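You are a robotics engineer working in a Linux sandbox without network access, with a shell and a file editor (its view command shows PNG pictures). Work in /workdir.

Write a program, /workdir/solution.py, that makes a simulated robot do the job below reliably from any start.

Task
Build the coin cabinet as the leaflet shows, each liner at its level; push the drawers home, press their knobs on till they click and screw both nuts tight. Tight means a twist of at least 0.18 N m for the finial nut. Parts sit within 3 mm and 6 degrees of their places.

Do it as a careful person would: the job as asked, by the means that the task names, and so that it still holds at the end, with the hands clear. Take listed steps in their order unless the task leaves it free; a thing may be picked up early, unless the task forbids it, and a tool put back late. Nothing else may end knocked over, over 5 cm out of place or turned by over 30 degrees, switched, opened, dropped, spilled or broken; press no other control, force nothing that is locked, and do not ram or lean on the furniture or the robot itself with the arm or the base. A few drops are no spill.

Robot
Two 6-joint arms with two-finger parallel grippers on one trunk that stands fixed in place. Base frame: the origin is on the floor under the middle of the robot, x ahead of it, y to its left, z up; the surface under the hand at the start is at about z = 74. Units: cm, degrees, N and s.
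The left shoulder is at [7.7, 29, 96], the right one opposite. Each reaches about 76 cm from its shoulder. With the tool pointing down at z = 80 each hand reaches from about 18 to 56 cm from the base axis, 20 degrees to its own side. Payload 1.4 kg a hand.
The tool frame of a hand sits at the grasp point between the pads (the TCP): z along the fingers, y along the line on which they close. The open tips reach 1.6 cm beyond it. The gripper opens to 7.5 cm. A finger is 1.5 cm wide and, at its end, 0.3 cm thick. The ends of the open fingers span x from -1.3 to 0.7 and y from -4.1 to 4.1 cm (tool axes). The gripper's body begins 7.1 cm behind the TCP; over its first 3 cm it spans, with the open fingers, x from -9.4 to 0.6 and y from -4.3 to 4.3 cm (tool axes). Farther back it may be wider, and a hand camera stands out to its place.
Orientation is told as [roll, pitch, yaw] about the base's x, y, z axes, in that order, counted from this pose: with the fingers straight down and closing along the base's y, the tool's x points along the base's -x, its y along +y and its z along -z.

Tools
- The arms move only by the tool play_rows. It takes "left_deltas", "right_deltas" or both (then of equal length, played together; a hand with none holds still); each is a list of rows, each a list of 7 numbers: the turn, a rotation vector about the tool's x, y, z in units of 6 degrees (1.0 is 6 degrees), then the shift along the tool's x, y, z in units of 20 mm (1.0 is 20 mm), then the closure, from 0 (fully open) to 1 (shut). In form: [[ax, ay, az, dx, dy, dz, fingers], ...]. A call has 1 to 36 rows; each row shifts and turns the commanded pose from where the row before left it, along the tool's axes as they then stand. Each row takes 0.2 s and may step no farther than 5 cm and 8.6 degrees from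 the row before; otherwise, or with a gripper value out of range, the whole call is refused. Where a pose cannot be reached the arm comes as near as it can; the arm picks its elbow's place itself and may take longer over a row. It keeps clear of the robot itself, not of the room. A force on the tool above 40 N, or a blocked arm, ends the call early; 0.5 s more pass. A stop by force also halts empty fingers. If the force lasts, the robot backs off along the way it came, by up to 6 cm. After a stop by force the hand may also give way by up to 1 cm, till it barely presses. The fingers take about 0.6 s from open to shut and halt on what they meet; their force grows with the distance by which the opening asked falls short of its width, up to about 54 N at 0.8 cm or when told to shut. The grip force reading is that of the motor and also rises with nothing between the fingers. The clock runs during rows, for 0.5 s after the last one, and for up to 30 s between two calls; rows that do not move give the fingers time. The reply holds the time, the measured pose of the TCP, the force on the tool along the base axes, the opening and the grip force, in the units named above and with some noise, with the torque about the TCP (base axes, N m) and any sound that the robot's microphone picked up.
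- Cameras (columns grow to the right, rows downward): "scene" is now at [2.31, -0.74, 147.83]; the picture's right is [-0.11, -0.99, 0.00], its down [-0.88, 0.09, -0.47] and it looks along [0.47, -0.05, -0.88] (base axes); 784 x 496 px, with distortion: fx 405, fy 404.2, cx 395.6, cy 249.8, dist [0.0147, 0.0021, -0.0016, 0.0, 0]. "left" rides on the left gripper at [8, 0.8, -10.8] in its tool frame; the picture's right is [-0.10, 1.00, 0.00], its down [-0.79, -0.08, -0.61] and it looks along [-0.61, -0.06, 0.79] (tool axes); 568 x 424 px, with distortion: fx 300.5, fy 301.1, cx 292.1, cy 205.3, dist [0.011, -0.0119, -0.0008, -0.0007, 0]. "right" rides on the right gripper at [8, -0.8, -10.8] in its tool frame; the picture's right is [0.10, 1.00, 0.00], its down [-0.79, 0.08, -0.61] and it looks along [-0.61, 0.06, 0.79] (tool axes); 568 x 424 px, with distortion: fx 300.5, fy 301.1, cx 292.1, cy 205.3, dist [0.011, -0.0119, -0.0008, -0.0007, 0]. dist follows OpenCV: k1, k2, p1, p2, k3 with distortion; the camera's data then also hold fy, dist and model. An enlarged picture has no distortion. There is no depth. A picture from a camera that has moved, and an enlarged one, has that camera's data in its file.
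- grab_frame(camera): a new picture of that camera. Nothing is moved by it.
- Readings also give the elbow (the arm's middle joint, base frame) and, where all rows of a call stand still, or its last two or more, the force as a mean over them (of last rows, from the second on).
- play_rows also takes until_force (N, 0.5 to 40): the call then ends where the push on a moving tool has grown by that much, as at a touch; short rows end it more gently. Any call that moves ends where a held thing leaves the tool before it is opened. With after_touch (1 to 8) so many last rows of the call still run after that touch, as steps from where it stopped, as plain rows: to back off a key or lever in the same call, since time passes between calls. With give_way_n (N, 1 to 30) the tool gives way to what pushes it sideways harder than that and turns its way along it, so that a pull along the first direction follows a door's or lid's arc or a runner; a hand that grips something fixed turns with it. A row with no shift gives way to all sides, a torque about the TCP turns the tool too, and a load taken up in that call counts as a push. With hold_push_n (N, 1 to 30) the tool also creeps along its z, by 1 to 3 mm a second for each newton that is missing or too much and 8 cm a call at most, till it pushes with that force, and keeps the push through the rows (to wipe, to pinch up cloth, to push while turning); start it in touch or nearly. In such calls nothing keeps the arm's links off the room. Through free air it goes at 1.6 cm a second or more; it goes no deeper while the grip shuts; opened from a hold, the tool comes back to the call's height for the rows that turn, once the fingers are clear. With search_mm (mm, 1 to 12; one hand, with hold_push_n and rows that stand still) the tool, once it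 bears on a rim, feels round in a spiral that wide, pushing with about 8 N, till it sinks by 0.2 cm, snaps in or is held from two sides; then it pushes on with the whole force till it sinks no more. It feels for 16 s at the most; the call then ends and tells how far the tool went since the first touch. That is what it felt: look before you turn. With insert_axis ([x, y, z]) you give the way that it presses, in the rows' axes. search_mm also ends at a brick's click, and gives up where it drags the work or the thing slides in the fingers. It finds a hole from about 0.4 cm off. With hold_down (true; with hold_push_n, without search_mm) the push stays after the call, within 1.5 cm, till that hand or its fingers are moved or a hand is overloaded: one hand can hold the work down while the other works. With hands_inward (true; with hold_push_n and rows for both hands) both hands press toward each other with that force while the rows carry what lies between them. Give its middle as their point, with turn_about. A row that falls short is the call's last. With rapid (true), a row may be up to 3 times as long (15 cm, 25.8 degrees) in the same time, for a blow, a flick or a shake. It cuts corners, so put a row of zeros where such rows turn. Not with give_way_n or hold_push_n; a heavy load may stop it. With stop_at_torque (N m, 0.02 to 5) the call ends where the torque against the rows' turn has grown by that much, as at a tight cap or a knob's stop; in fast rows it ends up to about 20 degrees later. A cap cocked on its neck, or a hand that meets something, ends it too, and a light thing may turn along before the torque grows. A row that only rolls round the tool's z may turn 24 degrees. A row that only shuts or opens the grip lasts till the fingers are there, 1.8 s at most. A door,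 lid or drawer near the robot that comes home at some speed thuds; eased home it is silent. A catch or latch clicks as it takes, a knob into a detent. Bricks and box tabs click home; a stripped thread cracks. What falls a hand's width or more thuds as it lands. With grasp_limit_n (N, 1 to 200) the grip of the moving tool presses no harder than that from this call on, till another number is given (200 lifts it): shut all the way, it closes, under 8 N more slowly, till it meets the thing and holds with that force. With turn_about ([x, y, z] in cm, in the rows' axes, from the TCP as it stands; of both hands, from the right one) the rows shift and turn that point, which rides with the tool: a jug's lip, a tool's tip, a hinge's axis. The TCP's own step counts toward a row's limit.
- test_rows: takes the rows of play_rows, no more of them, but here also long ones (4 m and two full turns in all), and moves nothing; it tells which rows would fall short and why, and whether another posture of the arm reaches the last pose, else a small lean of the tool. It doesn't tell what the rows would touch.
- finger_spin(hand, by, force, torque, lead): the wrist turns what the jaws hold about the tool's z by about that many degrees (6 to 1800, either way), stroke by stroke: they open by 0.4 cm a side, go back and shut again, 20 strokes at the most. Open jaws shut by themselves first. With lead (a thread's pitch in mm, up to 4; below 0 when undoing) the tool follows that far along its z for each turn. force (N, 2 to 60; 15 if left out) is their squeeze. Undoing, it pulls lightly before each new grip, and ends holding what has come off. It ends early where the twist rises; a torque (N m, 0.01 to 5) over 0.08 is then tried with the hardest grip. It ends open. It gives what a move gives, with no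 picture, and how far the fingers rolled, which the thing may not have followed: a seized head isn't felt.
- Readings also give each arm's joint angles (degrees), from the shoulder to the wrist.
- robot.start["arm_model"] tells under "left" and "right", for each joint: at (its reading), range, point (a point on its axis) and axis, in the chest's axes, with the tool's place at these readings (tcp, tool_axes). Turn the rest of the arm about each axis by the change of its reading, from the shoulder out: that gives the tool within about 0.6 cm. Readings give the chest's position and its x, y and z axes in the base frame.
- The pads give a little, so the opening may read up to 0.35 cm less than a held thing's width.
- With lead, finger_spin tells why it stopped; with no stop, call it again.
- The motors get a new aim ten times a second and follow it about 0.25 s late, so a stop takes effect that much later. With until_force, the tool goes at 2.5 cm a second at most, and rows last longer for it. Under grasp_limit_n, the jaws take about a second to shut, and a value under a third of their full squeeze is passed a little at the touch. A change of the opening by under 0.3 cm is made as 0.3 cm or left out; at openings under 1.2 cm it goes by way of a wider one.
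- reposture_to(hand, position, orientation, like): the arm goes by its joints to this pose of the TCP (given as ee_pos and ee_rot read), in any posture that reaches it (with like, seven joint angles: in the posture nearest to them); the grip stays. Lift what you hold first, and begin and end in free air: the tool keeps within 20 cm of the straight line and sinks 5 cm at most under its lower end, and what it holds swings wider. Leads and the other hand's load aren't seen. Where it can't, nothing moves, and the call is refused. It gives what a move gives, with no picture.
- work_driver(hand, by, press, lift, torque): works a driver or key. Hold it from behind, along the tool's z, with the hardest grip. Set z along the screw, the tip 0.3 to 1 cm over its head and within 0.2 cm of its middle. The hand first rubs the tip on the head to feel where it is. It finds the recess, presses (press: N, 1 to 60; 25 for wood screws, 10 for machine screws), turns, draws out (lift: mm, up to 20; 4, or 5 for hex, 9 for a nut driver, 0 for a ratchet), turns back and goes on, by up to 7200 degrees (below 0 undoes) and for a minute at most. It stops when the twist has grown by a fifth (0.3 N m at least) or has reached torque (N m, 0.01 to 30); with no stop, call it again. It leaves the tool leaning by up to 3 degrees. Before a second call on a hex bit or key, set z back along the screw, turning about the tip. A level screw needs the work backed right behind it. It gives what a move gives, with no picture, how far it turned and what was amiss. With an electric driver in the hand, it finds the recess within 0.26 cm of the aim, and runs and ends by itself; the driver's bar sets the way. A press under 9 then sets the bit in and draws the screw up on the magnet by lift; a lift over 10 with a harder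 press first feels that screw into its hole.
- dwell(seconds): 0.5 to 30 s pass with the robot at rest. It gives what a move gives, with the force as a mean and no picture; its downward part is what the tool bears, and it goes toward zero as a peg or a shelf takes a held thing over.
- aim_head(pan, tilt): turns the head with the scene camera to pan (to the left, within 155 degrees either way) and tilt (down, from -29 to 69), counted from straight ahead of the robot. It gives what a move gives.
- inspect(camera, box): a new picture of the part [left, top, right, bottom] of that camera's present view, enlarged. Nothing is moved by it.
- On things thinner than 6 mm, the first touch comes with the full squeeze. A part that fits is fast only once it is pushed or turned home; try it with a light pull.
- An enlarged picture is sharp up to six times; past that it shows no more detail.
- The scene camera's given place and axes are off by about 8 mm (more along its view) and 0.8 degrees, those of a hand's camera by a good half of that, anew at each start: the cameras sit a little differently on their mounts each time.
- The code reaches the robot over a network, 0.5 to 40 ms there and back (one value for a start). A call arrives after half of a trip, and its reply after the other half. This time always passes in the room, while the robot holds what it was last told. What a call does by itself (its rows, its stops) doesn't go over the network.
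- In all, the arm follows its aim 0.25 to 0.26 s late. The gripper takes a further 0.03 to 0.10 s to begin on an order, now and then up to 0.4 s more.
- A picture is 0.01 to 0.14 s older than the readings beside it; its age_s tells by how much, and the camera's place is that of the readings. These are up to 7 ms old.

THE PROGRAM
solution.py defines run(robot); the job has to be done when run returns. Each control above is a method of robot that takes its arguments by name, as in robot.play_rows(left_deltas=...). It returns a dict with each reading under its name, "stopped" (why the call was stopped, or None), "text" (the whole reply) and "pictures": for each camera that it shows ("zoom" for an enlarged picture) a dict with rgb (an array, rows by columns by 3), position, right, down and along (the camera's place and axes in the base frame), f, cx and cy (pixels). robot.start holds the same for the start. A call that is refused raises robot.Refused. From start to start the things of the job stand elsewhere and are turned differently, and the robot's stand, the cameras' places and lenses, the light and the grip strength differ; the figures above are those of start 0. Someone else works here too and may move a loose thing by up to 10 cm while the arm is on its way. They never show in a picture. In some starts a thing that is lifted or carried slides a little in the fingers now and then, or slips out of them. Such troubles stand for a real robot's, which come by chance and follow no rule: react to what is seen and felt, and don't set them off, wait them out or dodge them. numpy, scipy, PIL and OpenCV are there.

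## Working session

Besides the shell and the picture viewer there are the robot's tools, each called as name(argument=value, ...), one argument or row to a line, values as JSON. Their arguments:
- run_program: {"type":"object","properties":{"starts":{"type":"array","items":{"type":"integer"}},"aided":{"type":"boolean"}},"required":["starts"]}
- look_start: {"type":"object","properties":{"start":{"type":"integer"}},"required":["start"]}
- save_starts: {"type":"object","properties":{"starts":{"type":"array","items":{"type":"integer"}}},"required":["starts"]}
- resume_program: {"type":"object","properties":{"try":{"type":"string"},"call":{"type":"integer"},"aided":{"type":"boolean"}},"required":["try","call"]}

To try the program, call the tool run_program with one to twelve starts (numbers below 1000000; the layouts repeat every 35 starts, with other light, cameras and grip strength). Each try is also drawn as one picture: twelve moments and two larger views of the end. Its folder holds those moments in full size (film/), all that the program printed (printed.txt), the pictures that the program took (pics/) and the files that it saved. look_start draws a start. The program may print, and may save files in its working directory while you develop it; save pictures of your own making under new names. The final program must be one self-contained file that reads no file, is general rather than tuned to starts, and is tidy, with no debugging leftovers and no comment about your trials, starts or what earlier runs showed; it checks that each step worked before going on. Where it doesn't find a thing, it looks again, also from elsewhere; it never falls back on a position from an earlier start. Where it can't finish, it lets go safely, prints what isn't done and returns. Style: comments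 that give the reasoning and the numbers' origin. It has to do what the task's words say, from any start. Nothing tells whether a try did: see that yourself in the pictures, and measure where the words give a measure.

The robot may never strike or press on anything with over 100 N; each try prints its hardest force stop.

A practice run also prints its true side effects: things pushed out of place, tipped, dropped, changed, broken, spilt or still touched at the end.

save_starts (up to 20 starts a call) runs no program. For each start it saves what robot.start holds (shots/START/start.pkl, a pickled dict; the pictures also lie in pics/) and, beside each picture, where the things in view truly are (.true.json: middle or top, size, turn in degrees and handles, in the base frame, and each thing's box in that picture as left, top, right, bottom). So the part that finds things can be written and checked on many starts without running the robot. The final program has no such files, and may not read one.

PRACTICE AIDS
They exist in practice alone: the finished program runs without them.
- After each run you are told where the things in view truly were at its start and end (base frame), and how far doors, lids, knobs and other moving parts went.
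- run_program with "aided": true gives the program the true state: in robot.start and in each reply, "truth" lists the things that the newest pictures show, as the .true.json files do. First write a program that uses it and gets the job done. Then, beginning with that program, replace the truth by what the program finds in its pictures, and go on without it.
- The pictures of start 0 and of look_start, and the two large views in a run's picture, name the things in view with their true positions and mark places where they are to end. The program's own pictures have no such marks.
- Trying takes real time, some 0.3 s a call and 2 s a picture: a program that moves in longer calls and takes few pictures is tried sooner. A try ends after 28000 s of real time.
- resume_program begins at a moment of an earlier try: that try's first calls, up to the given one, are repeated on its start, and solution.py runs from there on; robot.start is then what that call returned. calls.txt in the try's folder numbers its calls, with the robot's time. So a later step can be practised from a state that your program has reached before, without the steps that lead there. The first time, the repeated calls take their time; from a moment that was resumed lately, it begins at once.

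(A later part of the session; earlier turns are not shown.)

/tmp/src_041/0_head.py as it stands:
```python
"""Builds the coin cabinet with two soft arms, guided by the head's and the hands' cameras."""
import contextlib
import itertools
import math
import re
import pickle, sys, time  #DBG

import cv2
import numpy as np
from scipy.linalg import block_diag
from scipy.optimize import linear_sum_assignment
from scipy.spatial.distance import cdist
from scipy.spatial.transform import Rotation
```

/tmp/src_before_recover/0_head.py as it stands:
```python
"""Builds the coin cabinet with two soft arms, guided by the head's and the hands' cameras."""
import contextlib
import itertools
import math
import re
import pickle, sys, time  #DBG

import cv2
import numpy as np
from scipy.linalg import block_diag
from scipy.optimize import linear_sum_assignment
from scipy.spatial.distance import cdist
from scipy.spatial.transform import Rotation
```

```bash
cd /workdir; ls; ls src dev; wc -l src/*; cat dev/mk.sh; cat dev/ck.py; cat dev/sum.sh; cat dev/l
```

```text
dev
mm.py
mont.py
pics
runs
shots
solution.py
src
start0
v
dev:
G.json
b1.py
b2.py
b3.py
b4.py
b5.py
b6.py
ck.py
d.sh
dry.sh
e0.py
e1.py
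e2.py
e3.py
e4.py
e5.py
e6.py
ed.py
ex.py
f1.py
g1.py
g2.py
g3.py
geo.py
k1.py
k2.py
k3.py
l
l1.py
l2.py
lib.py
mk.sh
p1.py
p2.py
pa
pb.py
pb2.py
pb3.py
pb4.py
prelude.py
s1.py
sh.py
sum.sh
t1.py
t2.py
world.py
x1.py
x2.py
x3.py
x4.py

src:
0_head.py
a_math.py
b_parts.py
c_vision.py
d_kin.py
e_find.py
f_plan.py
g_arm.py
h_bench.py
i_grips.py
j_hands.py
k_job.py
y_run.py
    13 src/0_head.py
    99 src/a_math.py
   223 src/b_parts.py
   299 src/c_vision.py
    64 src/d_kin.py
   184 src/e_find.py
   197 src/f_plan.py
   217 src/g_arm.py
   353 src/h_bench.py
   215 src/i_grips.py
   508 src/j_hands.py
   396 src/k_job.py
    21 src/y_run.py
  2789 total
#!/bin/bash
# usage: [RESUME=runs/x/ck_y.pkl] [STOP=step] [SNAPS=0] mk.sh : development build
cd /workdir
{ cat src/0_head.py; echo "RESUME='${RESUME:+/workdir/$RESUME}'; STOP='$STOP'; RESTEP='$RESTEP'; SNAPS=${SNAPS:-1}"; cat dev/prelude.py; for f in src/[a-z]*.py; do echo; echo; cat $f; done; [ -n "$EXTRA" ] && cat $EXTRA; } > solution.py
python3 -c "import ast;ast.parse(open('solution.py').read())"
# offline: load a checkpoint.  usage: exec(open('dev/ck.py').read()); J=load('runs/..../ck_x.pkl')
import glob,os,sys
exec(open('/workdir/src/0_head.py').read())
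RESUME='';STOP='';SNAPS=0
os.makedirs('/tmp/ck',exist_ok=True); os.chdir('/tmp/ck')
exec(open('/workdir/dev/prelude.py').read()); os.chdir('/workdir')
for f in sorted(glob.glob('/workdir/src/[a-z]*.py')): exec(compile(open(f).read(),f,'exec'))
def log(*a): print(*a)
class _R: calls=0
def load(p):
    job,_=_U(open(p,'rb')).load(); job.grips=grip_table(); return job
def look(p):
    job,(arms,views,focus)=_U(open(p,'rb')).load(); return job,arms,views,focus
def show(views,bodies,things,sc=1,name='a'):
    ims=[_draw(v,bodies,things) for v in views]; h=max(i.shape[0] for i in ims)
    cv2.imwrite(f'/workdir/v/{name}.jpg',cv2.resize(np.hstack([np.pad(i,((0,h-i.shape[0]),(0,0),(0,0))) for i in ims]),None,fx=sc,fy=sc,interpolation=cv2.INTER_AREA),[1,92])
D=np.array((1,1,1,57.3,57.3,57.3))
import json
def pic(path):
    d=json.load(open(path[:-4]+'.json')); d=d.get('camera',d) if isinstance(d.get('camera'),dict) else d
    d['rgb']=cv2.imread(path)[...,::-1].copy(); return d
def pics(run,kind=''): return sorted(glob.glob(f'/workdir/runs/{run}/pics/*{kind}.png'),key=lambda f:int(os.path.basename(f).split('_')[0]))
#!/bin/bash
# usage: sum.sh [batch] : one line per start plus its troubles
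cd /workdir; b=${1:-$(ls runs | sort | tail -1 | cut -c1-3)}
for d in $(ls -d runs/${b}_* | sort -t t -k3 -n); do
  echo "${d#runs/}: $(tail -1 $d/printed.txt | cut -c1-60) | $(grep CHECKPOINT $d/dbg.txt | tail -1 | cut -d' ' -f3-)"
  grep -n "^TROUBLE\|Error" $d/dbg.txt | sed 's/TROUBLE //; s/(the readings.*//; s/the force on the tool passed its limit/force/' | cut -c1-${W:-130} | awk -F: '{k=$0; sub(/^[0-9]*:/,"",k); if(k==p){n++}else{if(n)print "     +"n; n=0; print "   "$0}; p=k} END{if(n)print "     +"n}'
done
#!/bin/bash
# usage: l run from to : lines of a log, without the small print (A=1: with it)
d=$(ls -d /workdir/runs/$1 | tail -1); f='^travel\|   step\|^ closed\|^      [a-z]\|spot \|brass '; [ -n "$A" ] && f='^$'
awk -v a=$2 -v b=$3 'NR>=a&&NR<=b{print NR" "$0}' $d/dbg.txt | sed 's/np.float64//g; s/  */ /2g' | while IFS= read -r l; do echo "$l"; done | awk -v w=${W:-170} '{print substr($0,1,w)}' > /tmp/l.txt
if [ -n "$A" ]; then cat /tmp/l.txt; else awk -v a=$2 -v b=$3 'NR>=a&&NR<=b && !/^travel|   step|^ closed|^      [a-z]|spot |brass /{print NR}' $d/dbg.txt | while read n; do grep "^$n " /tmp/l.txt; done; fi
```

```bash
cd /workdir; cat src/0_head.py src/a_math.py src/b_parts.py
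```

```text
"""Builds the coin cabinet with two soft arms, guided by the head's and the hands' cameras."""
import contextlib
import itertools
import math
import re
import pickle, sys, time  #DBG

import cv2
import numpy as np
from scipy.linalg import block_diag
from scipy.optimize import linear_sum_assignment
from scipy.spatial.distance import cdist
from scipy.spatial.transform import Rotation
# ---------------------------------------------------------------------------
# Poses are 4 x 4 matrices in cm; angles that people read are in degrees.
# ---------------------------------------------------------------------------
EX, EY, EZ = np.eye(3)


def unit(v):
    v = np.asarray(v, float)
    return v / np.linalg.norm(v, axis=-1, keepdims=True)


def turn(vector):
    """Rotation matrix of a rotation vector in radians."""
    return cv2.Rodrigues(np.asarray(vector, float))[0]


def rot(axis, degrees):
    return turn(np.asarray(axis, float) * math.radians(degrees))


def shortest_turn(a, b):
    """The rotation that takes the unit vector a to b."""
    axis = np.cross(a, b)
    return turn(unit(axis + 1e-12) * math.atan2(np.linalg.norm(axis), a @ b))


def rotvec(R):
    return Rotation.from_matrix(R[:3, :3]).as_rotvec()


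def pose(p=(0, 0, 0), R=None):
    T = np.eye(4)
    T[:3, 3] = p
    if R is not None:
        T[:3, :3] = R
    return T


def flat_pose(x, y, z, yaw):
    return pose((x, y, z), rot(EZ, yaw))


def inv(T):
    return pose(-T[:3, :3].T @ T[:3, 3], T[:3, :3].T)


def at(T, points):
    return np.asarray(points, float) @ T[:3, :3].T + T[:3, 3]


def shifted(T, v):
    """One pose or many, moved by v in the parent's axes."""
    T = np.array(T)
    T[..., :3, 3] += v
    return T


def nudged(T, twist):
    """T shifted by twist[:3] and turned about its own origin by twist[3:], in its parent's axes."""
    return pose(T[:3, 3] + twist[:3], turn(twist[3:]) @ T[:3, :3])


def gap(A, B):
    """The twist for which nudged(B, twist) is A."""
    return np.r_[A[:3, 3] - B[:3, 3], rotvec(A[:3, :3] @ B[:3, :3].T)]


def apart(A, B):
    """Distance (cm) and angle (degrees) between two poses."""
    d = gap(A, B)
    return np.linalg.norm(d[:3]), math.degrees(np.linalg.norm(d[3:]))


def yaw_of(T):
    return math.degrees(math.atan2(T[1, 0], T[0, 0]))


def wrap(angle, period=360.0):
    return (angle + period / 2) % period - period / 2


def spread(shift, angle):
    """Covariance of a twist from its standard deviations in cm and degrees."""
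    return np.diag(np.r_[np.broadcast_to(shift, 3), np.radians(np.broadcast_to(angle, 3))] ** 2)


def box_distance(points, lo, hi):
    """Signed distance of points (n, 3) from boxes (m, 3), as (n, m)."""
    d = np.maximum(lo - points[:, None], points[:, None] - hi)
    return np.linalg.norm(np.maximum(d, 0), axis=2) + np.minimum(d.max(2), 0)


def corners(lo, hi):
    return np.array(list(itertools.product(*zip(lo, hi))))


def spaced(a, b, step):
    """Evenly spaced values from a to b, both included, at most step apart."""
    return np.linspace(a, b, math.ceil(np.linalg.norm(np.subtract(b, a)) / step) + 1)
# ---------------------------------------------------------------------------
# Shapes
# ---------------------------------------------------------------------------
EDGE_NOISE = 0.4    # pixels
SHAPE_ERROR = 0.025  # cm
PIXEL_CENTRE = -0.5


class Shape:
    """Boxes that hide and collide, and edges that a camera can see."""
    step = 0.2   # cm between the samples along an edge

    def __init__(self):
        self.lo, self.hi = np.zeros((0, 3)), np.zeros((0, 3))
        self.points, self.along = np.zeros((0, 3)), np.zeros((0, 3))
        self.rods = []

    def solid(self, xs, ys, zs):
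        span = np.sort([xs, ys, zs], axis=1)
        self.lo, self.hi = np.vstack([self.lo, span[:, 0]]), np.vstack([self.hi, span[:, 1]])
        self.bounds = self.lo.min(0), self.hi.max(0)
        self.corners = corners(*self.bounds)

    def edge(self, a, b):
        a, b = np.array(a, float), np.array(b, float)
        length = np.linalg.norm(b - a)
        n = int(round(length, 1) / self.step + 0.5) - 1
        if n > 0:
            self.points = np.vstack([self.points, np.linspace(a, b, n + 2)[1:-1]])
            self.along = np.vstack([self.along, np.tile((b - a) / length, (n, 1))])

    def frame(self, xs, ys, zs):
        """The edges of a box or, where one span is a single number, of a rectangle."""
        spans = [np.atleast_1d(s) for s in (xs, ys, zs)]
        for k in range(3):
            if len(spans[k]) == 2:
                for corner in itertools.product(*[s[:1] if i == k else s for i, s in enumerate(spans)]):
                    self.edge(corner, [spans[k][1] if i == k else c for i, c in enumerate(corner)])

    def block(self, xs, ys, zs):
        self.solid(xs, ys, zs)
        self.frame(xs, ys, zs)

    def ring(self, centre, radius, axis=2):
        u, v = np.eye(3)[(axis + 1) % 3], np.eye(3)[(axis + 2) % 3]
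        a = np.linspace(0, 2 * np.pi, max(16, int(2 * np.pi * radius / self.step)), endpoint=False)[:, None]
        self.points = np.vstack([self.points, centre + radius * (np.cos(a) * u + np.sin(a) * v)])
        self.along = np.vstack([self.along, np.cos(a) * v - np.sin(a) * u])

    def rod(self, a, b, radius):
        """A round bar; its two contours depend on where it is seen from."""
        a, b = np.array(a, float), np.array(b, float)
        n = max(3, int(round(np.linalg.norm(b - a), 1) / self.step))
        self.rods.append((np.linspace(a, b, n), unit(b - a), radius))

    def outline(self, eye):
        points, along = [self.points], [self.along]
        for line, axis, radius in self.rods:
            side = unit(np.cross(axis, eye - line[0]))
            points += [line + radius * side, line - radius * side]
            along += [np.tile(axis, (2 * len(line), 1))]
        return np.vstack(points), np.vstack(along)


class Turned(Shape):
    """A round part, from its profile of (z, radius) points; only its contour is trusted, as brass glints."""
    step = 0.06

    def __init__(self, profile, boxes):
        super().__init__()
        self.profile = np.array(profile, float)
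        for radius, zs in boxes:
            self.solid(both(radius), both(radius), zs)

    def outline(self, eye):
        z, r = self.profile.T
        dz, dr = np.diff(z), np.diff(r)
        # A band of the profile faces the eye within this angle of the eye's bearing.
        limit = (r[:-1] * dz + dr * (eye[2] - z[:-1])) / np.maximum(math.hypot(*eye[:2]) * dz, 1e-9)
        half = np.arccos(np.clip(limit, -1, 1))
        corners = np.array([(k, half[i]) for i in range(len(dz)) for k in (i, i + 1)])
        path = np.c_[z[corners[:, 0].astype(int)], r[corners[:, 0].astype(int)], corners[:, 1]]
        samples = []
        for a, b in zip(path, path[1:]):
            if a[2] == b[2] and a[2] in (0, np.pi):
                continue
            n = max(1, round(math.hypot(*(b - a)[:2], a[1] * (b[2] - a[2])) / self.step))
            samples += [(a + (b - a) * (i + 0.5) / n, b - a) for i in range(n) if np.abs(b - a).max() > 1e-6]
        if not samples:
            return self.points, self.along
        (height, radius, angle), (up, out, around) = np.array(samples).transpose(1, 2, 0)
        points, along = [], []
        for hand in (-1, 1):
            bearing = math.atan2(eye[1], eye[0]) + hand * angle
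            radial = np.c_[np.cos(bearing), np.sin(bearing), 0 * bearing]
            points.append(radius[:, None] * radial + height[:, None] * EZ)
            along.append(out[:, None] * radial + (hand * around * radius)[:, None] * np.cross(EZ, radial) + up[:, None] * EZ)
        points, along = np.vstack(points), unit(np.vstack(along) + 1e-9)
        ray = points[:, None] + np.linspace(0.1, 3, 20)[:, None] * unit(eye - points)[:, None]
        inside = np.hypot(ray[..., 0], ray[..., 1]) < np.interp(ray[..., 2], z, r, 0, 0) - 0.02
        shown = ~inside.any(1)
        return points[shown], along[shown]


def both(x):
    return -x, x


# The kit, measured in the cameras' pictures. Each part's frame lies under its middle, with x
# toward the cabinet's back and y to the left as it is built in; the plinth's frame is the cabinet's.
TABLE_Z, TRAY_HEIGHT, TOP_REST = 74.0, 0.8, 1.6
PLINTH_HEIGHT, ROD_Y, ROD_TIP = 1.68, 6.5, 15.9
SIDE_FOOT, SIDE_HEIGHT, RAIL_TOPS = 1.38, 12.0, (3.33, 6.14, 8.95)
TOP_FOOT, TOP_THICKNESS = SIDE_FOOT + SIDE_HEIGHT, 1.17
DRAWER_FRONT, DRAWER_LEVELS = -5.46, (PLINTH_HEIGHT,) + tuple(SIDE_FOOT + z for z in RAIL_TOPS)
DRAWER_LENGTH, DRAWER_WALL, LINER_SEAT = 9.57, 1.2, (4.94, 0, 0.36)
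KNOB_HOLE, KNOB_LENGTH, PIN_LENGTH = 1.32, 1.8, 0.7
# A nut sits on the rod's tip this far above the top, and its thread takes it down by a millimetre a turn.
NUT_WIDTH, NUT_RUN, NUT_PITCH = 2.6, 0.65, 0.1
WELL_RADII = {'green': 0.95, 'red': 1.01, 'blue': 1.12, 'orange': 1.28}


def plinth_shape():
    s = Shape()
    s.block(both(6.6), both(8.5), (0, PLINTH_HEIGHT))
    s.frame(-6.68, both(2.22), (0.27, 1.45))
    for k in both(1):
        s.frame(both(5.59), (k * 5.76, k * 7.3), PLINTH_HEIGHT)
        s.rod((0, k * ROD_Y, PLINTH_HEIGHT + 0.3), (0, k * ROD_Y, ROD_TIP - 0.4), 0.24)
        s.solid(both(0.16), (k * ROD_Y - 0.16, k * ROD_Y + 0.16), (PLINTH_HEIGHT, ROD_TIP))
    return s


def side_shape(inward):
    s = Shape()
    s.block(both(5.5), both(0.66), (0, SIDE_HEIGHT))
    s.ring((0, 0, SIDE_HEIGHT), 0.35)
    proud = (inward * 0.66, inward * 1.22)
    for z in RAIL_TOPS:
        s.block((-5.42, 4.12), proud, (z - 0.3, z))
    for strip in ((4.12, 4.5), (5.12, 5.49)):
        s.block(strip, proud, (0.53, SIDE_HEIGHT - 0.53))
    return s


def back_shape():
    s = Shape()
    s.block(both(0.25), both(5.75), (0, 11.5))
    return s


def drawer_shape():
    """Its frame lies under the middle of the front face."""
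    s = Shape()
    s.block((0, 0.79), both(5.74), (0, 2.3))
    s.ring((0, 0, KNOB_HOLE), 0.34, 0)
    s.frame((0.79, 9.57), both(5.73), (0, 1.2))
    s.frame((0.79, 9.09), both(5.22), (0.36, 1.2))
    s.solid((0.79, 9.57), both(5.73), (0, 0.36))
    s.solid((9.09, 9.57), both(5.73), (0, 1.2))
    for k in both(1):
        s.solid((0.79, 9.57), (k * 5.22, k * 5.73), (0, 1.2))
    return s


def liner_shape(well):
    s = Shape()
    s.block(both(4.05), both(5.1), (0, 0.55))
    s.block(both(0.21), both(1.35), (0.55, 1.8))
    for x, y in itertools.product(both(2.2), (-3.3, 0, 3.3)):
        s.ring((x, y, 0.55), well)
    return s


def top_shape():
    s = Shape()
    s.block(both(6.1), both(8.0), (0, TOP_THICKNESS))
    s.block((-2.76, 1.1), both(2.96), (TOP_THICKNESS, 2.4))
    s.frame((4.48, 5.08), both(4.54), TOP_THICKNESS)
    for y in both(ROD_Y):
        s.ring((0, y, TOP_THICKNESS), 0.35)
    return s


def board_shape():
    s = Shape()
    s.block(both(0.3), both(4.5), (0, 4.0))
    s.frame(-0.31, both(3.65), (1.69, 3.6))
    return s


def tray_shape(half_width, holders):
    s = Shape()
    s.block(both(17.24), both(half_width), (0, TRAY_HEIGHT))
    s.frame(both(16.77), both(half_width - 0.47), TRAY_HEIGHT)
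    for xs, ys, height in holders:
        s.block(xs, ys, (TRAY_HEIGHT, TRAY_HEIGHT + height))
    return s


def slab(xs, ys, zs):
    s = Shape()
    s.solid(xs, ys, zs)
    return s


KNOB_HOLDERS = [(-14.0 + 5.2 * i, -13.22) for i in range(4)]
SHAPES = {
    'plinth': plinth_shape(), 'left side': side_shape(-1), 'right side': side_shape(1), 'back': back_shape(),
    'drawer': drawer_shape(), 'top': top_shape(), 'board': board_shape(),
    **{colour: liner_shape(well) for colour, well in WELL_RADII.items()},
    # A knob's frame lies where its pin leaves it, with z away from the pin.
    'knob': Turned([(-0.7, 0), (-0.7, 0.29), (-0.63, 0.35), (0, 0.35), (0, 0.7), (0.4, 0.9), (1.5, 0.9), (1.8, 0.6), (1.8, 0)],
                   [(0.3, (-0.7, 0)), (0.8, (0, 1.8))]),
    'nut': Turned([(0, 0), (0, 1.3), (1.6, 1.3), (1.6, 1.24), (1.95, 1.02), (2.25, 0.58), (2.42, 0)],
                  [(1.15, (0, 1.8)), (0.7, (1.8, 2.4))]),
    'left tray': tray_shape(15.5, [((8.55, 11.45), (2.85, 15.15), 0.3), ((8.55, 11.45), (-15.15, -2.85), 0.3),
                                   ((14.38, 16.02), both(6.49), 2.3)]),
    'right tray': tray_shape(15.97, [((14.3, 16.2), (-14.73, -4.35), 1.1)]
                             + [((x - 1.02, x + 1.02), (y - 1.02, y + 1.02), 0.68) for x, y in KNOB_HOLDERS]),
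}
# The top lies on battens.
SHAPES['right tray'].solid((4.9, 16.7), (-0.6, 15.0), (TRAY_HEIGHT, TOP_REST - 0.05))
```

```bash
cd /workdir; cat src/c_vision.py src/d_kin.py
```

```text
# ---------------------------------------------------------------------------
# Seeing: the known shapes are laid over the pictures and pulled onto the edges in them.
# ---------------------------------------------------------------------------
class Body:
    """A part, a hand or a camera: a pose in its parent's frame and how well that is known."""
    found = True

    def __init__(self, name, shape=None, T=None, cov=None, parent=None):
        self.name, self.shape, self.parent = name, shape, parent
        self.T = np.eye(4) if T is None else T
        self.cov = spread(1, 3) if cov is None else cov

    @property
    def world(self):
        return self.T if self.parent is None else self.parent.world @ self.T

    def move_to(self, world):
        self.T = world if self.parent is None else inv(self.parent.world) @ world

    def attach(self, parent):
        world, self.parent = self.world, parent
        self.move_to(world)

    def lineage(self):
        return [self] + ([] if self.parent is None else self.parent.lineage())


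def camera_pose(picture):
    axes = np.column_stack([picture['right'], picture['down'], picture['along']])
    return pose(picture['position'], Rotation.from_matrix(axes).as_matrix())


class View:
    """One picture with its lens. The camera is a Body, so that a fit can correct it."""

    def __init__(self, picture, camera):
        self.camera = camera
        self.rgb = np.ascontiguousarray(picture['rgb'])
        self.size = np.array(self.rgb.shape[1::-1])
        self.f = np.array([picture['f'], picture.get('fy', picture['f'])], float)
        self.centre = np.array([picture['cx'], picture['cy']], float) + PIXEL_CENTRE
        self.dist = np.array(picture.get('dist', np.zeros(5)), float)
        # A soft logarithm makes an edge in shadow count like one in the light.
        self.tone = np.log(cv2.GaussianBlur(self.rgb.astype(np.float32), (0, 0), 0.7) + 25.0)
        self.usable = np.zeros(self.rgb.shape[:2], np.uint8)
        self.usable[3:-5, 3:-3] = 1

    def project(self, points):
        """Pixels and depths of points in the base frame."""
        c = at(inv(self.camera.world), points)
        depth = c[..., 2]
        x, y = (np.clip(c[..., i] / np.maximum(depth, 0.1), -2, 2) for i in (0, 1))
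        k1, k2, p1, p2, k3 = self.dist
        r2 = np.minimum(x * x + y * y, 2.5)
        radial = 1 + r2 * (k1 + r2 * (k2 + r2 * k3))
        xd = x * radial + 2 * p1 * x * y + p2 * (r2 + 2 * x * x)
        yd = y * radial + p1 * (r2 + 2 * y * y) + 2 * p2 * x * y
        return np.stack([xd, yd], -1) * self.f + self.centre, depth

    def rays(self, pixels):
        K = np.array([[self.f[0], 0, self.centre[0]], [0, self.f[1], self.centre[1]], [0, 0, 1]])
        xy = cv2.undistortPoints(np.asarray(pixels, float).reshape(-1, 1, 2), K, self.dist)[:, 0]
        return unit(np.c_[xy, np.ones(len(xy))]) @ self.camera.world[:3, :3].T

    def on_level(self, pixels, z):
        """Where the rays through these pixels meet the level z."""
        d, eye = self.rays(pixels), self.camera.world[:3, 3]
        return eye + d * ((z - eye[2]) / d[:, 2:])

    def shows(self, pixels):
        px = np.rint(pixels).astype(int)
        ok = np.all((px >= 0) & (px < self.size), axis=-1)
        px = np.clip(px, 0, self.size - 1)
        return ok & (self.usable[px[..., 1], px[..., 0]] > 0)

    def cover(self, points):
        """Leave out the part of the picture that a solid with these corners takes up."""
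        fill_hull(self.usable, self.project(points)[0], 0)

    def cover_balls(self, centres, radii):
        sight = unit(centres - self.camera.world[:3, 3])
        u = unit(np.cross(sight, self.camera.world[:3, 1]))
        angles = np.linspace(0, 2 * np.pi, 10, endpoint=False)[:, None, None]
        pixels, depths = self.project(centres + (1.1 * radii + 0.2)[:, None] * (np.cos(angles) * u + np.sin(angles) * np.cross(sight, u)))
        for k in np.flatnonzero(depths.min(0) > 1):
            fill_hull(self.usable, pixels[:, k], 0)

    def sample(self, image, pixels):
        grid = np.asarray(pixels, np.float32)
        shape = grid.shape[:-1]
        grid = grid.reshape(shape[0], -1, 2)
        out = cv2.remap(image, grid[..., 0], grid[..., 1], cv2.INTER_LINEAR, borderMode=cv2.BORDER_REPLICATE)
        return out.reshape(shape + image.shape[2:])


def hidden(points, eye, bodies):
    """Which points are cut off from the eye by a solid of one of the bodies."""
    out = np.zeros(len(points), bool)
    start = points + 0.04 * unit(eye - points)
    for body in bodies:
        back = inv(body.world)
        p = at(back, start)
        d = at(back, eye) - p
        d[np.abs(d) < 1e-9] = 1e-9
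        lo, hi = body.shape.bounds
        a, b = (lo - p) / d, (hi - p) / d
        near = np.flatnonzero(~out & (np.maximum(np.minimum(a, b).max(1), 0) < np.minimum(np.maximum(a, b).min(1), 1)))
        if len(near):
            p, d = p[near, None], d[near, None]
            a, b = (body.shape.lo + 0.005 - p) / d, (body.shape.hi - 0.005 - p) / d
            out[near] = (np.maximum(np.minimum(a, b).max(2), 0) < np.minimum(np.maximum(a, b).min(2), 1)).any(1)
    return out


class Trace:
    """The visible outline of one body in one view, with the picture's edges across it."""

    def __init__(self, view, body, blockers, reach):
        self.view, self.body, self.reach = view, body, reach
        T, eye = body.world, view.camera.world[:3, 3]
        local, along = body.shape.outline(at(inv(T), eye))
        points = at(T, local)
        px, depth = view.project(points)
        step = view.project(at(T, local + 0.02 * along))[0] - px
        length = np.linalg.norm(step, axis=1)
        per_cm = view.f[0] / np.maximum(depth, 1)
        # Edges seen end on tell nothing, and samples nearer than 3 pixels tell the same.
        keep = (depth > 2) & view.shows(px) & (length > 0.005 * per_cm)
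        share = np.minimum(length / 0.02 * body.shape.step / 3.0, 1)
        keep &= np.diff(np.floor(np.cumsum(share)), prepend=0) > 0
        self.index = np.flatnonzero(keep)
        blockers = [b for b in blockers if b is not body or not isinstance(b.shape, Turned)]
        if len(self.index):
            self.index = self.index[~hidden(points[self.index], eye, blockers)]
        self.local, self.pixels = local[self.index], px[self.index]
        self.noise = np.hypot(EDGE_NOISE, SHAPE_ERROR * per_cm[self.index])
        self.count = len(self.index)
        if self.count:
            tangent = unit(step[self.index])
            self.normal = tangent[:, ::-1] * (1, -1)
            if reach:
                self.read_edges(tangent)

    def read_edges(self, tangent):
        view = self.view
        across = np.arange(-self.reach - 3, self.reach + 4)
        line = self.pixels[:, None] + across[:, None] * self.normal[:, None]
        strip = line[:, :, None] + np.arange(-2, 3)[:, None] * tangent[:, None, None]
        tone = view.sample(view.tone, strip).mean(2)
        slope = (tone[:, 2:] - tone[:, :-2]) / 2
        grey = slope.mean(2, keepdims=True)
        # A change of hue counts more than one of brightness, which grain and shadows also make.
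        power = np.sqrt(grey[..., 0] ** 2 + 2 * ((slope - grey) ** 2).sum(2))
        left, mid, right = power[:, 1:-3], power[:, 2:-2], power[:, 3:-1]
        crisp = mid - 0.7 * np.minimum(power[:, :-4], power[:, 4:])
        peak = (mid > left) & (mid >= right) & view.shows(line[:, 3:-3])
        self.strength = np.where(peak, np.clip((crisp - 0.006) / 0.03, 0, 1), 0)
        self.offset = across[3:-3] + 0.5 * (left - right) / np.minimum(left - 2 * mid + right, -1e-9) * peak

    def moved(self):
        """How far each sample now lies across its edge from where the picture was read."""
        return ((self.view.project(at(self.body.world, self.local))[0] - self.pixels) * self.normal).sum(1)

    def slopes(self, free):
        """Derivatives of moved() by the twists of the free bodies."""
        view = self.view
        points = at(self.body.world, self.local)
        cam = view.camera.world
        c = at(inv(cam), points)
        n = self.normal * view.f
        g = (np.c_[n, -(n * c[:, :2]).sum(1) / c[:, 2]] / c[:, 2:]) @ cam[:3, :3].T
        J = np.zeros((self.count, 6 * len(free)))
        carried, carrying = self.body.lineage(), view.camera.lineage()
        for i, body in enumerate(free):
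            sign = (body in carried) - (body in carrying)
            if sign:
                axes = np.eye(3) if body.parent is None else body.parent.world[:3, :3]
                J[:, 6 * i:6 * i + 6] = sign * np.c_[g @ axes, np.cross(points - body.world[:3, 3], g) @ axes]
        return J

    def match(self, width):
        """Per sample, the way to the likeliest edge within about width pixels, and its weight."""
        way = self.offset - self.moved()[:, None]
        merit = self.strength * np.exp(-0.5 * (way / width) ** 2)
        best = merit.argmax(1)
        rows = np.arange(self.count)
        return way[rows, best], merit[rows, best]

    def commit(self):
        """Forget all edges but the ones on which the samples lie now."""
        way = np.abs(self.offset - self.moved()[:, None]) + 99 * (self.strength == 0)
        self.strength = self.strength * ((way == way.min(1, keepdims=True)) & (way < 1.2 + self.noise[:, None]))


def coarse_search(traces, free, prior, rng):
    """The twist, drawn from the prior, under which most samples fall on edges."""
    J = np.vstack([t.slopes(free) for t in traces])
    reach = traces[0].reach
    strength = np.vstack([t.strength for t in traces]).astype(np.float32)
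    pick = rng.permutation(len(J))[:500]
    J, strength = J[pick], strength[pick]
    root = np.linalg.cholesky(prior)
    # Search along the few directions of the prior that move the outline most.
    _, gain, basis = np.linalg.svd(J @ root / math.sqrt(len(J)), full_matrices=False)
    basis = basis[gain > 0.5]
    if not len(basis):
        return np.zeros(len(prior))
    gain = gain[:len(basis)]
    A = (J @ root @ basis.T).astype(np.float32)
    rows = np.arange(len(J))[:, None] * (2 * reach + 3)
    draws = rng.normal(size=(len(basis), 2500)) * 1.3
    draws[:, 0] = 0
    for width in np.geomspace(max(reach / 8, 1.2), 1.0, 5):
        ridge = np.zeros_like(strength)
        for k in range(-int(3 * width), int(3 * width) + 1):
            moved = np.roll(strength, k, 1)
            moved[:, :max(k, 0)] = moved[:, moved.shape[1] + min(k, 0):] = 0
            ridge = np.maximum(ridge, moved * math.exp(-0.5 * (k / width) ** 2))
        ridge = np.pad(ridge, ((0, 0), (1, 1))).ravel()
        cols = np.clip(np.rint(A @ draws.astype(np.float32)).astype(int) + reach + 1, 0, 2 * reach + 2)
        score = ridge[rows + cols].mean(0) - 0.002 * (draws ** 2).sum(0)
        elite = draws[:, np.argsort(-score)[:40]]
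        draws = np.repeat(elite, 25, 1)
        draws += rng.normal(size=draws.shape) * np.minimum(0.7 * width / gain, 0.6)[:, None]
        draws[:, ::25] = elite
    return root @ basis.T @ elite[:, 0]


def doubt_of(bodies):
    return block_diag(*[b.cov + 1e-12 * np.eye(6) for b in bodies])


def set_poses(bodies, poses):
    for body, T in zip(bodies, poses):
        body.T = T


def nudge_all(bodies, twist):
    for i, body in enumerate(bodies):
        body.T = nudged(body.T, twist[6 * i:6 * i + 6])


def refine(traces, free, start, widths):
    """Least squares on the traces' matches, and on the free bodies' poses as they were at the start.

    Each free body gets its new covariance as .found_cov.
    """
    info = np.linalg.inv(doubt_of(free))
    for width in widths:
        off = np.concatenate([gap(b.T, T) for b, T in zip(free, start)])
        H, pull = info.copy(), -info @ off
        for t in traces:
            way, weight = t.match(width)
            J = t.slopes(free)
            # Neighbouring samples share their errors: a trace counts as 30 samples at most.
            weight = weight * min(1, 30 / t.count) / t.noise ** 2
            H += J.T @ (J * weight[:, None])
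            pull += J.T @ (way * weight)
        nudge_all(free, np.linalg.solve(H, pull))
    cov = np.linalg.inv(H)
    for i, body in enumerate(free):
        body.found_cov = cov[6 * i:6 * i + 6, 6 * i:6 * i + 6]


def fit(views, seen, free, blockers, searches=None, start=None):
    """Correct the poses of the free bodies so that the seen ones lie on the views' edges.

    searches lists pairs like (seen, free) for which a coarse search comes first. The free bodies' doubts
    are counted from start, or else from where they are. Returns the traces.
    """
    rng = np.random.default_rng(0)
    start = start or [b.T for b in free]

    def trace(bodies, reach):
        traces = [Trace(v, b, blockers, reach) for v in views for b in bodies]
        return [t for t in traces if t.count >= 3]

    for shown, moved in [(seen, free)] if searches is None else searches:
        traces = trace(shown, 0)
        if traces:
            J = np.vstack([t.slopes(moved) for t in traces])
            doubt = np.percentile(np.sqrt(((J @ doubt_of(moved)) * J).sum(1)), 85)
            if doubt > 1.0:
                traces = trace(shown, int(np.clip(3 * doubt + 2, 5, 70)))
                nudge_all(moved, coarse_search(traces, moved, doubt_of(moved), rng))
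    for widths in ((2.5, 2.0, 1.5), (1.5, 1.0, 1.0, 0.8, 0.8)):
        traces = trace(seen, 6)
        refine(traces, free, start, widths)
    return traces


def support(traces, bodies):
    """The share of the bodies' visible outline that lies on edges, and the number of samples that do."""
    good = total = 0
    for t in traces:
        if t.body in bodies:
            way, weight = t.match(0.7 + 0.7 * t.noise[:, None])
            good, total = good + int(((np.abs(way) < 0.8 + t.noise) & (weight > 0.15)).sum()), total + t.count
    return good / max(total, 1), good
# ---------------------------------------------------------------------------
# The arm's geometry, reduced from robot.start["arm_model"]. Joint vectors here are
# (azimuth, shoulder, elbow, wrist pitch, wrist yaw, roll) in degrees, the last two
# counted from a straight wrist with the camera under it. All functions take many at once.
# ---------------------------------------------------------------------------
SHOULDER_OUT, UPPER_ARM, FOREARM, FOREARM_BEND, WRIST_LINK = 2.0, 26.4, 25.22, 13.76, 7.4
TCP_FROM_WRIST = np.array([4.4, 0.0, 16.64])
JOINT_LOW = np.array([-100, -88, 2, -88, -88, -118.0])
JOINT_HIGH = np.array([100, 118, 175, 88, 88, 118.0])


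def skeleton(q, base):
    """Shoulder, elbow, forearm's end, wrist centre and wrist motor as (..., 5, 3), and the tool's pose."""
    azimuth, shoulder, elbow, pitch, yaw, roll = np.moveaxis(np.radians(q), -1, 0)[..., None]
    out = np.cos(azimuth) * EX + np.sin(azimuth) * EY
    across = np.cos(azimuth) * EY - np.sin(azimuth) * EX

    def leaning(angle):
        return np.sin(angle) * out + np.cos(angle) * EZ

    link, under = leaning(shoulder + elbow + pitch), leaning(shoulder + elbow + pitch + np.pi / 2)
    steps = [base + SHOULDER_OUT * out, UPPER_ARM * leaning(shoulder),
             FOREARM * leaning(shoulder + elbow - math.radians(FOREARM_BEND)), WRIST_LINK * link, -4.5 * under]
    joints = np.cumsum(np.stack(steps, -2), -2)
    z = np.cos(yaw) * link + np.sin(yaw) * across
    side = np.cos(yaw) * across - np.sin(yaw) * link
    T = np.zeros(np.shape(q)[:-1] + (4, 4))
    T[..., :3, 0] = np.cos(roll) * under + np.sin(roll) * side
    T[..., :3, 1] = np.cos(roll) * side - np.sin(roll) * under
    T[..., :3, 2] = z
    T[..., :3, 3] = joints[..., 3, :] + T[..., :3, :3] @ TCP_FROM_WRIST
    T[..., 3, 3] = 1
    return joints, T


def posture(T, base, offsets=0):
    """Joint readings for tool poses, and how many degrees they keep from the limits (< 0: beyond)."""
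    x, z = T[..., :3, 0], T[..., :3, 2]
    wrist = T[..., :3, 3] - T[..., :3, :3] @ TCP_FROM_WRIST - base
    azimuth = np.arctan2(wrist[..., 1], wrist[..., 0])
    c, s = np.cos(azimuth), np.sin(azimuth)
    yaw = np.arcsin(np.clip(c * z[..., 1] - s * z[..., 0], -1, 1))
    lean = np.arctan2(c * z[..., 0] + s * z[..., 1], z[..., 2]) % (2 * np.pi)
    x_out, x_across = c * x[..., 0] + s * x[..., 1], c * x[..., 1] - s * x[..., 0]
    x_link = np.sin(lean) * x_out + np.cos(lean) * x[..., 2]
    roll = np.arctan2(np.cos(yaw) * x_across - np.sin(yaw) * x_link, np.cos(lean) * x_out - np.sin(lean) * x[..., 2])
    r = np.hypot(wrist[..., 0], wrist[..., 1]) - SHOULDER_OUT - WRIST_LINK * np.sin(lean)
    h = wrist[..., 2] - WRIST_LINK * np.cos(lean)
    cos_bend = (r * r + h * h - UPPER_ARM ** 2 - FOREARM ** 2) / (2 * UPPER_ARM * FOREARM)
    bend = np.arccos(np.clip(cos_bend, -1, 1))
    shoulder = np.arctan2(r, h) - np.arctan2(FOREARM * np.sin(bend), UPPER_ARM + FOREARM * np.cos(bend))
    elbow = bend + math.radians(FOREARM_BEND)
    q = np.degrees(np.stack([azimuth, shoulder, elbow, lean - shoulder - elbow, yaw, roll], -1)) - offsets
    slack = np.minimum(q - JOINT_LOW, JOINT_HIGH - q).min(-1)
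    # Near full stretch a centimetre of reach counts like 5 degrees of a joint.
    return q, np.minimum(slack, 5 * (UPPER_ARM + FOREARM - np.hypot(r, h)))


def line(A, B, step=1.0, angle=5.0):
    """Poses from A (left out) straight to B, no farther apart than step (cm) and angle."""
    distance, turned = apart(A, B)
    n = max(1, math.ceil(distance / step), math.ceil(turned / angle))
    d = gap(B, A)
    return [nudged(A, d * i / n) for i in range(1, n + 1)]
```

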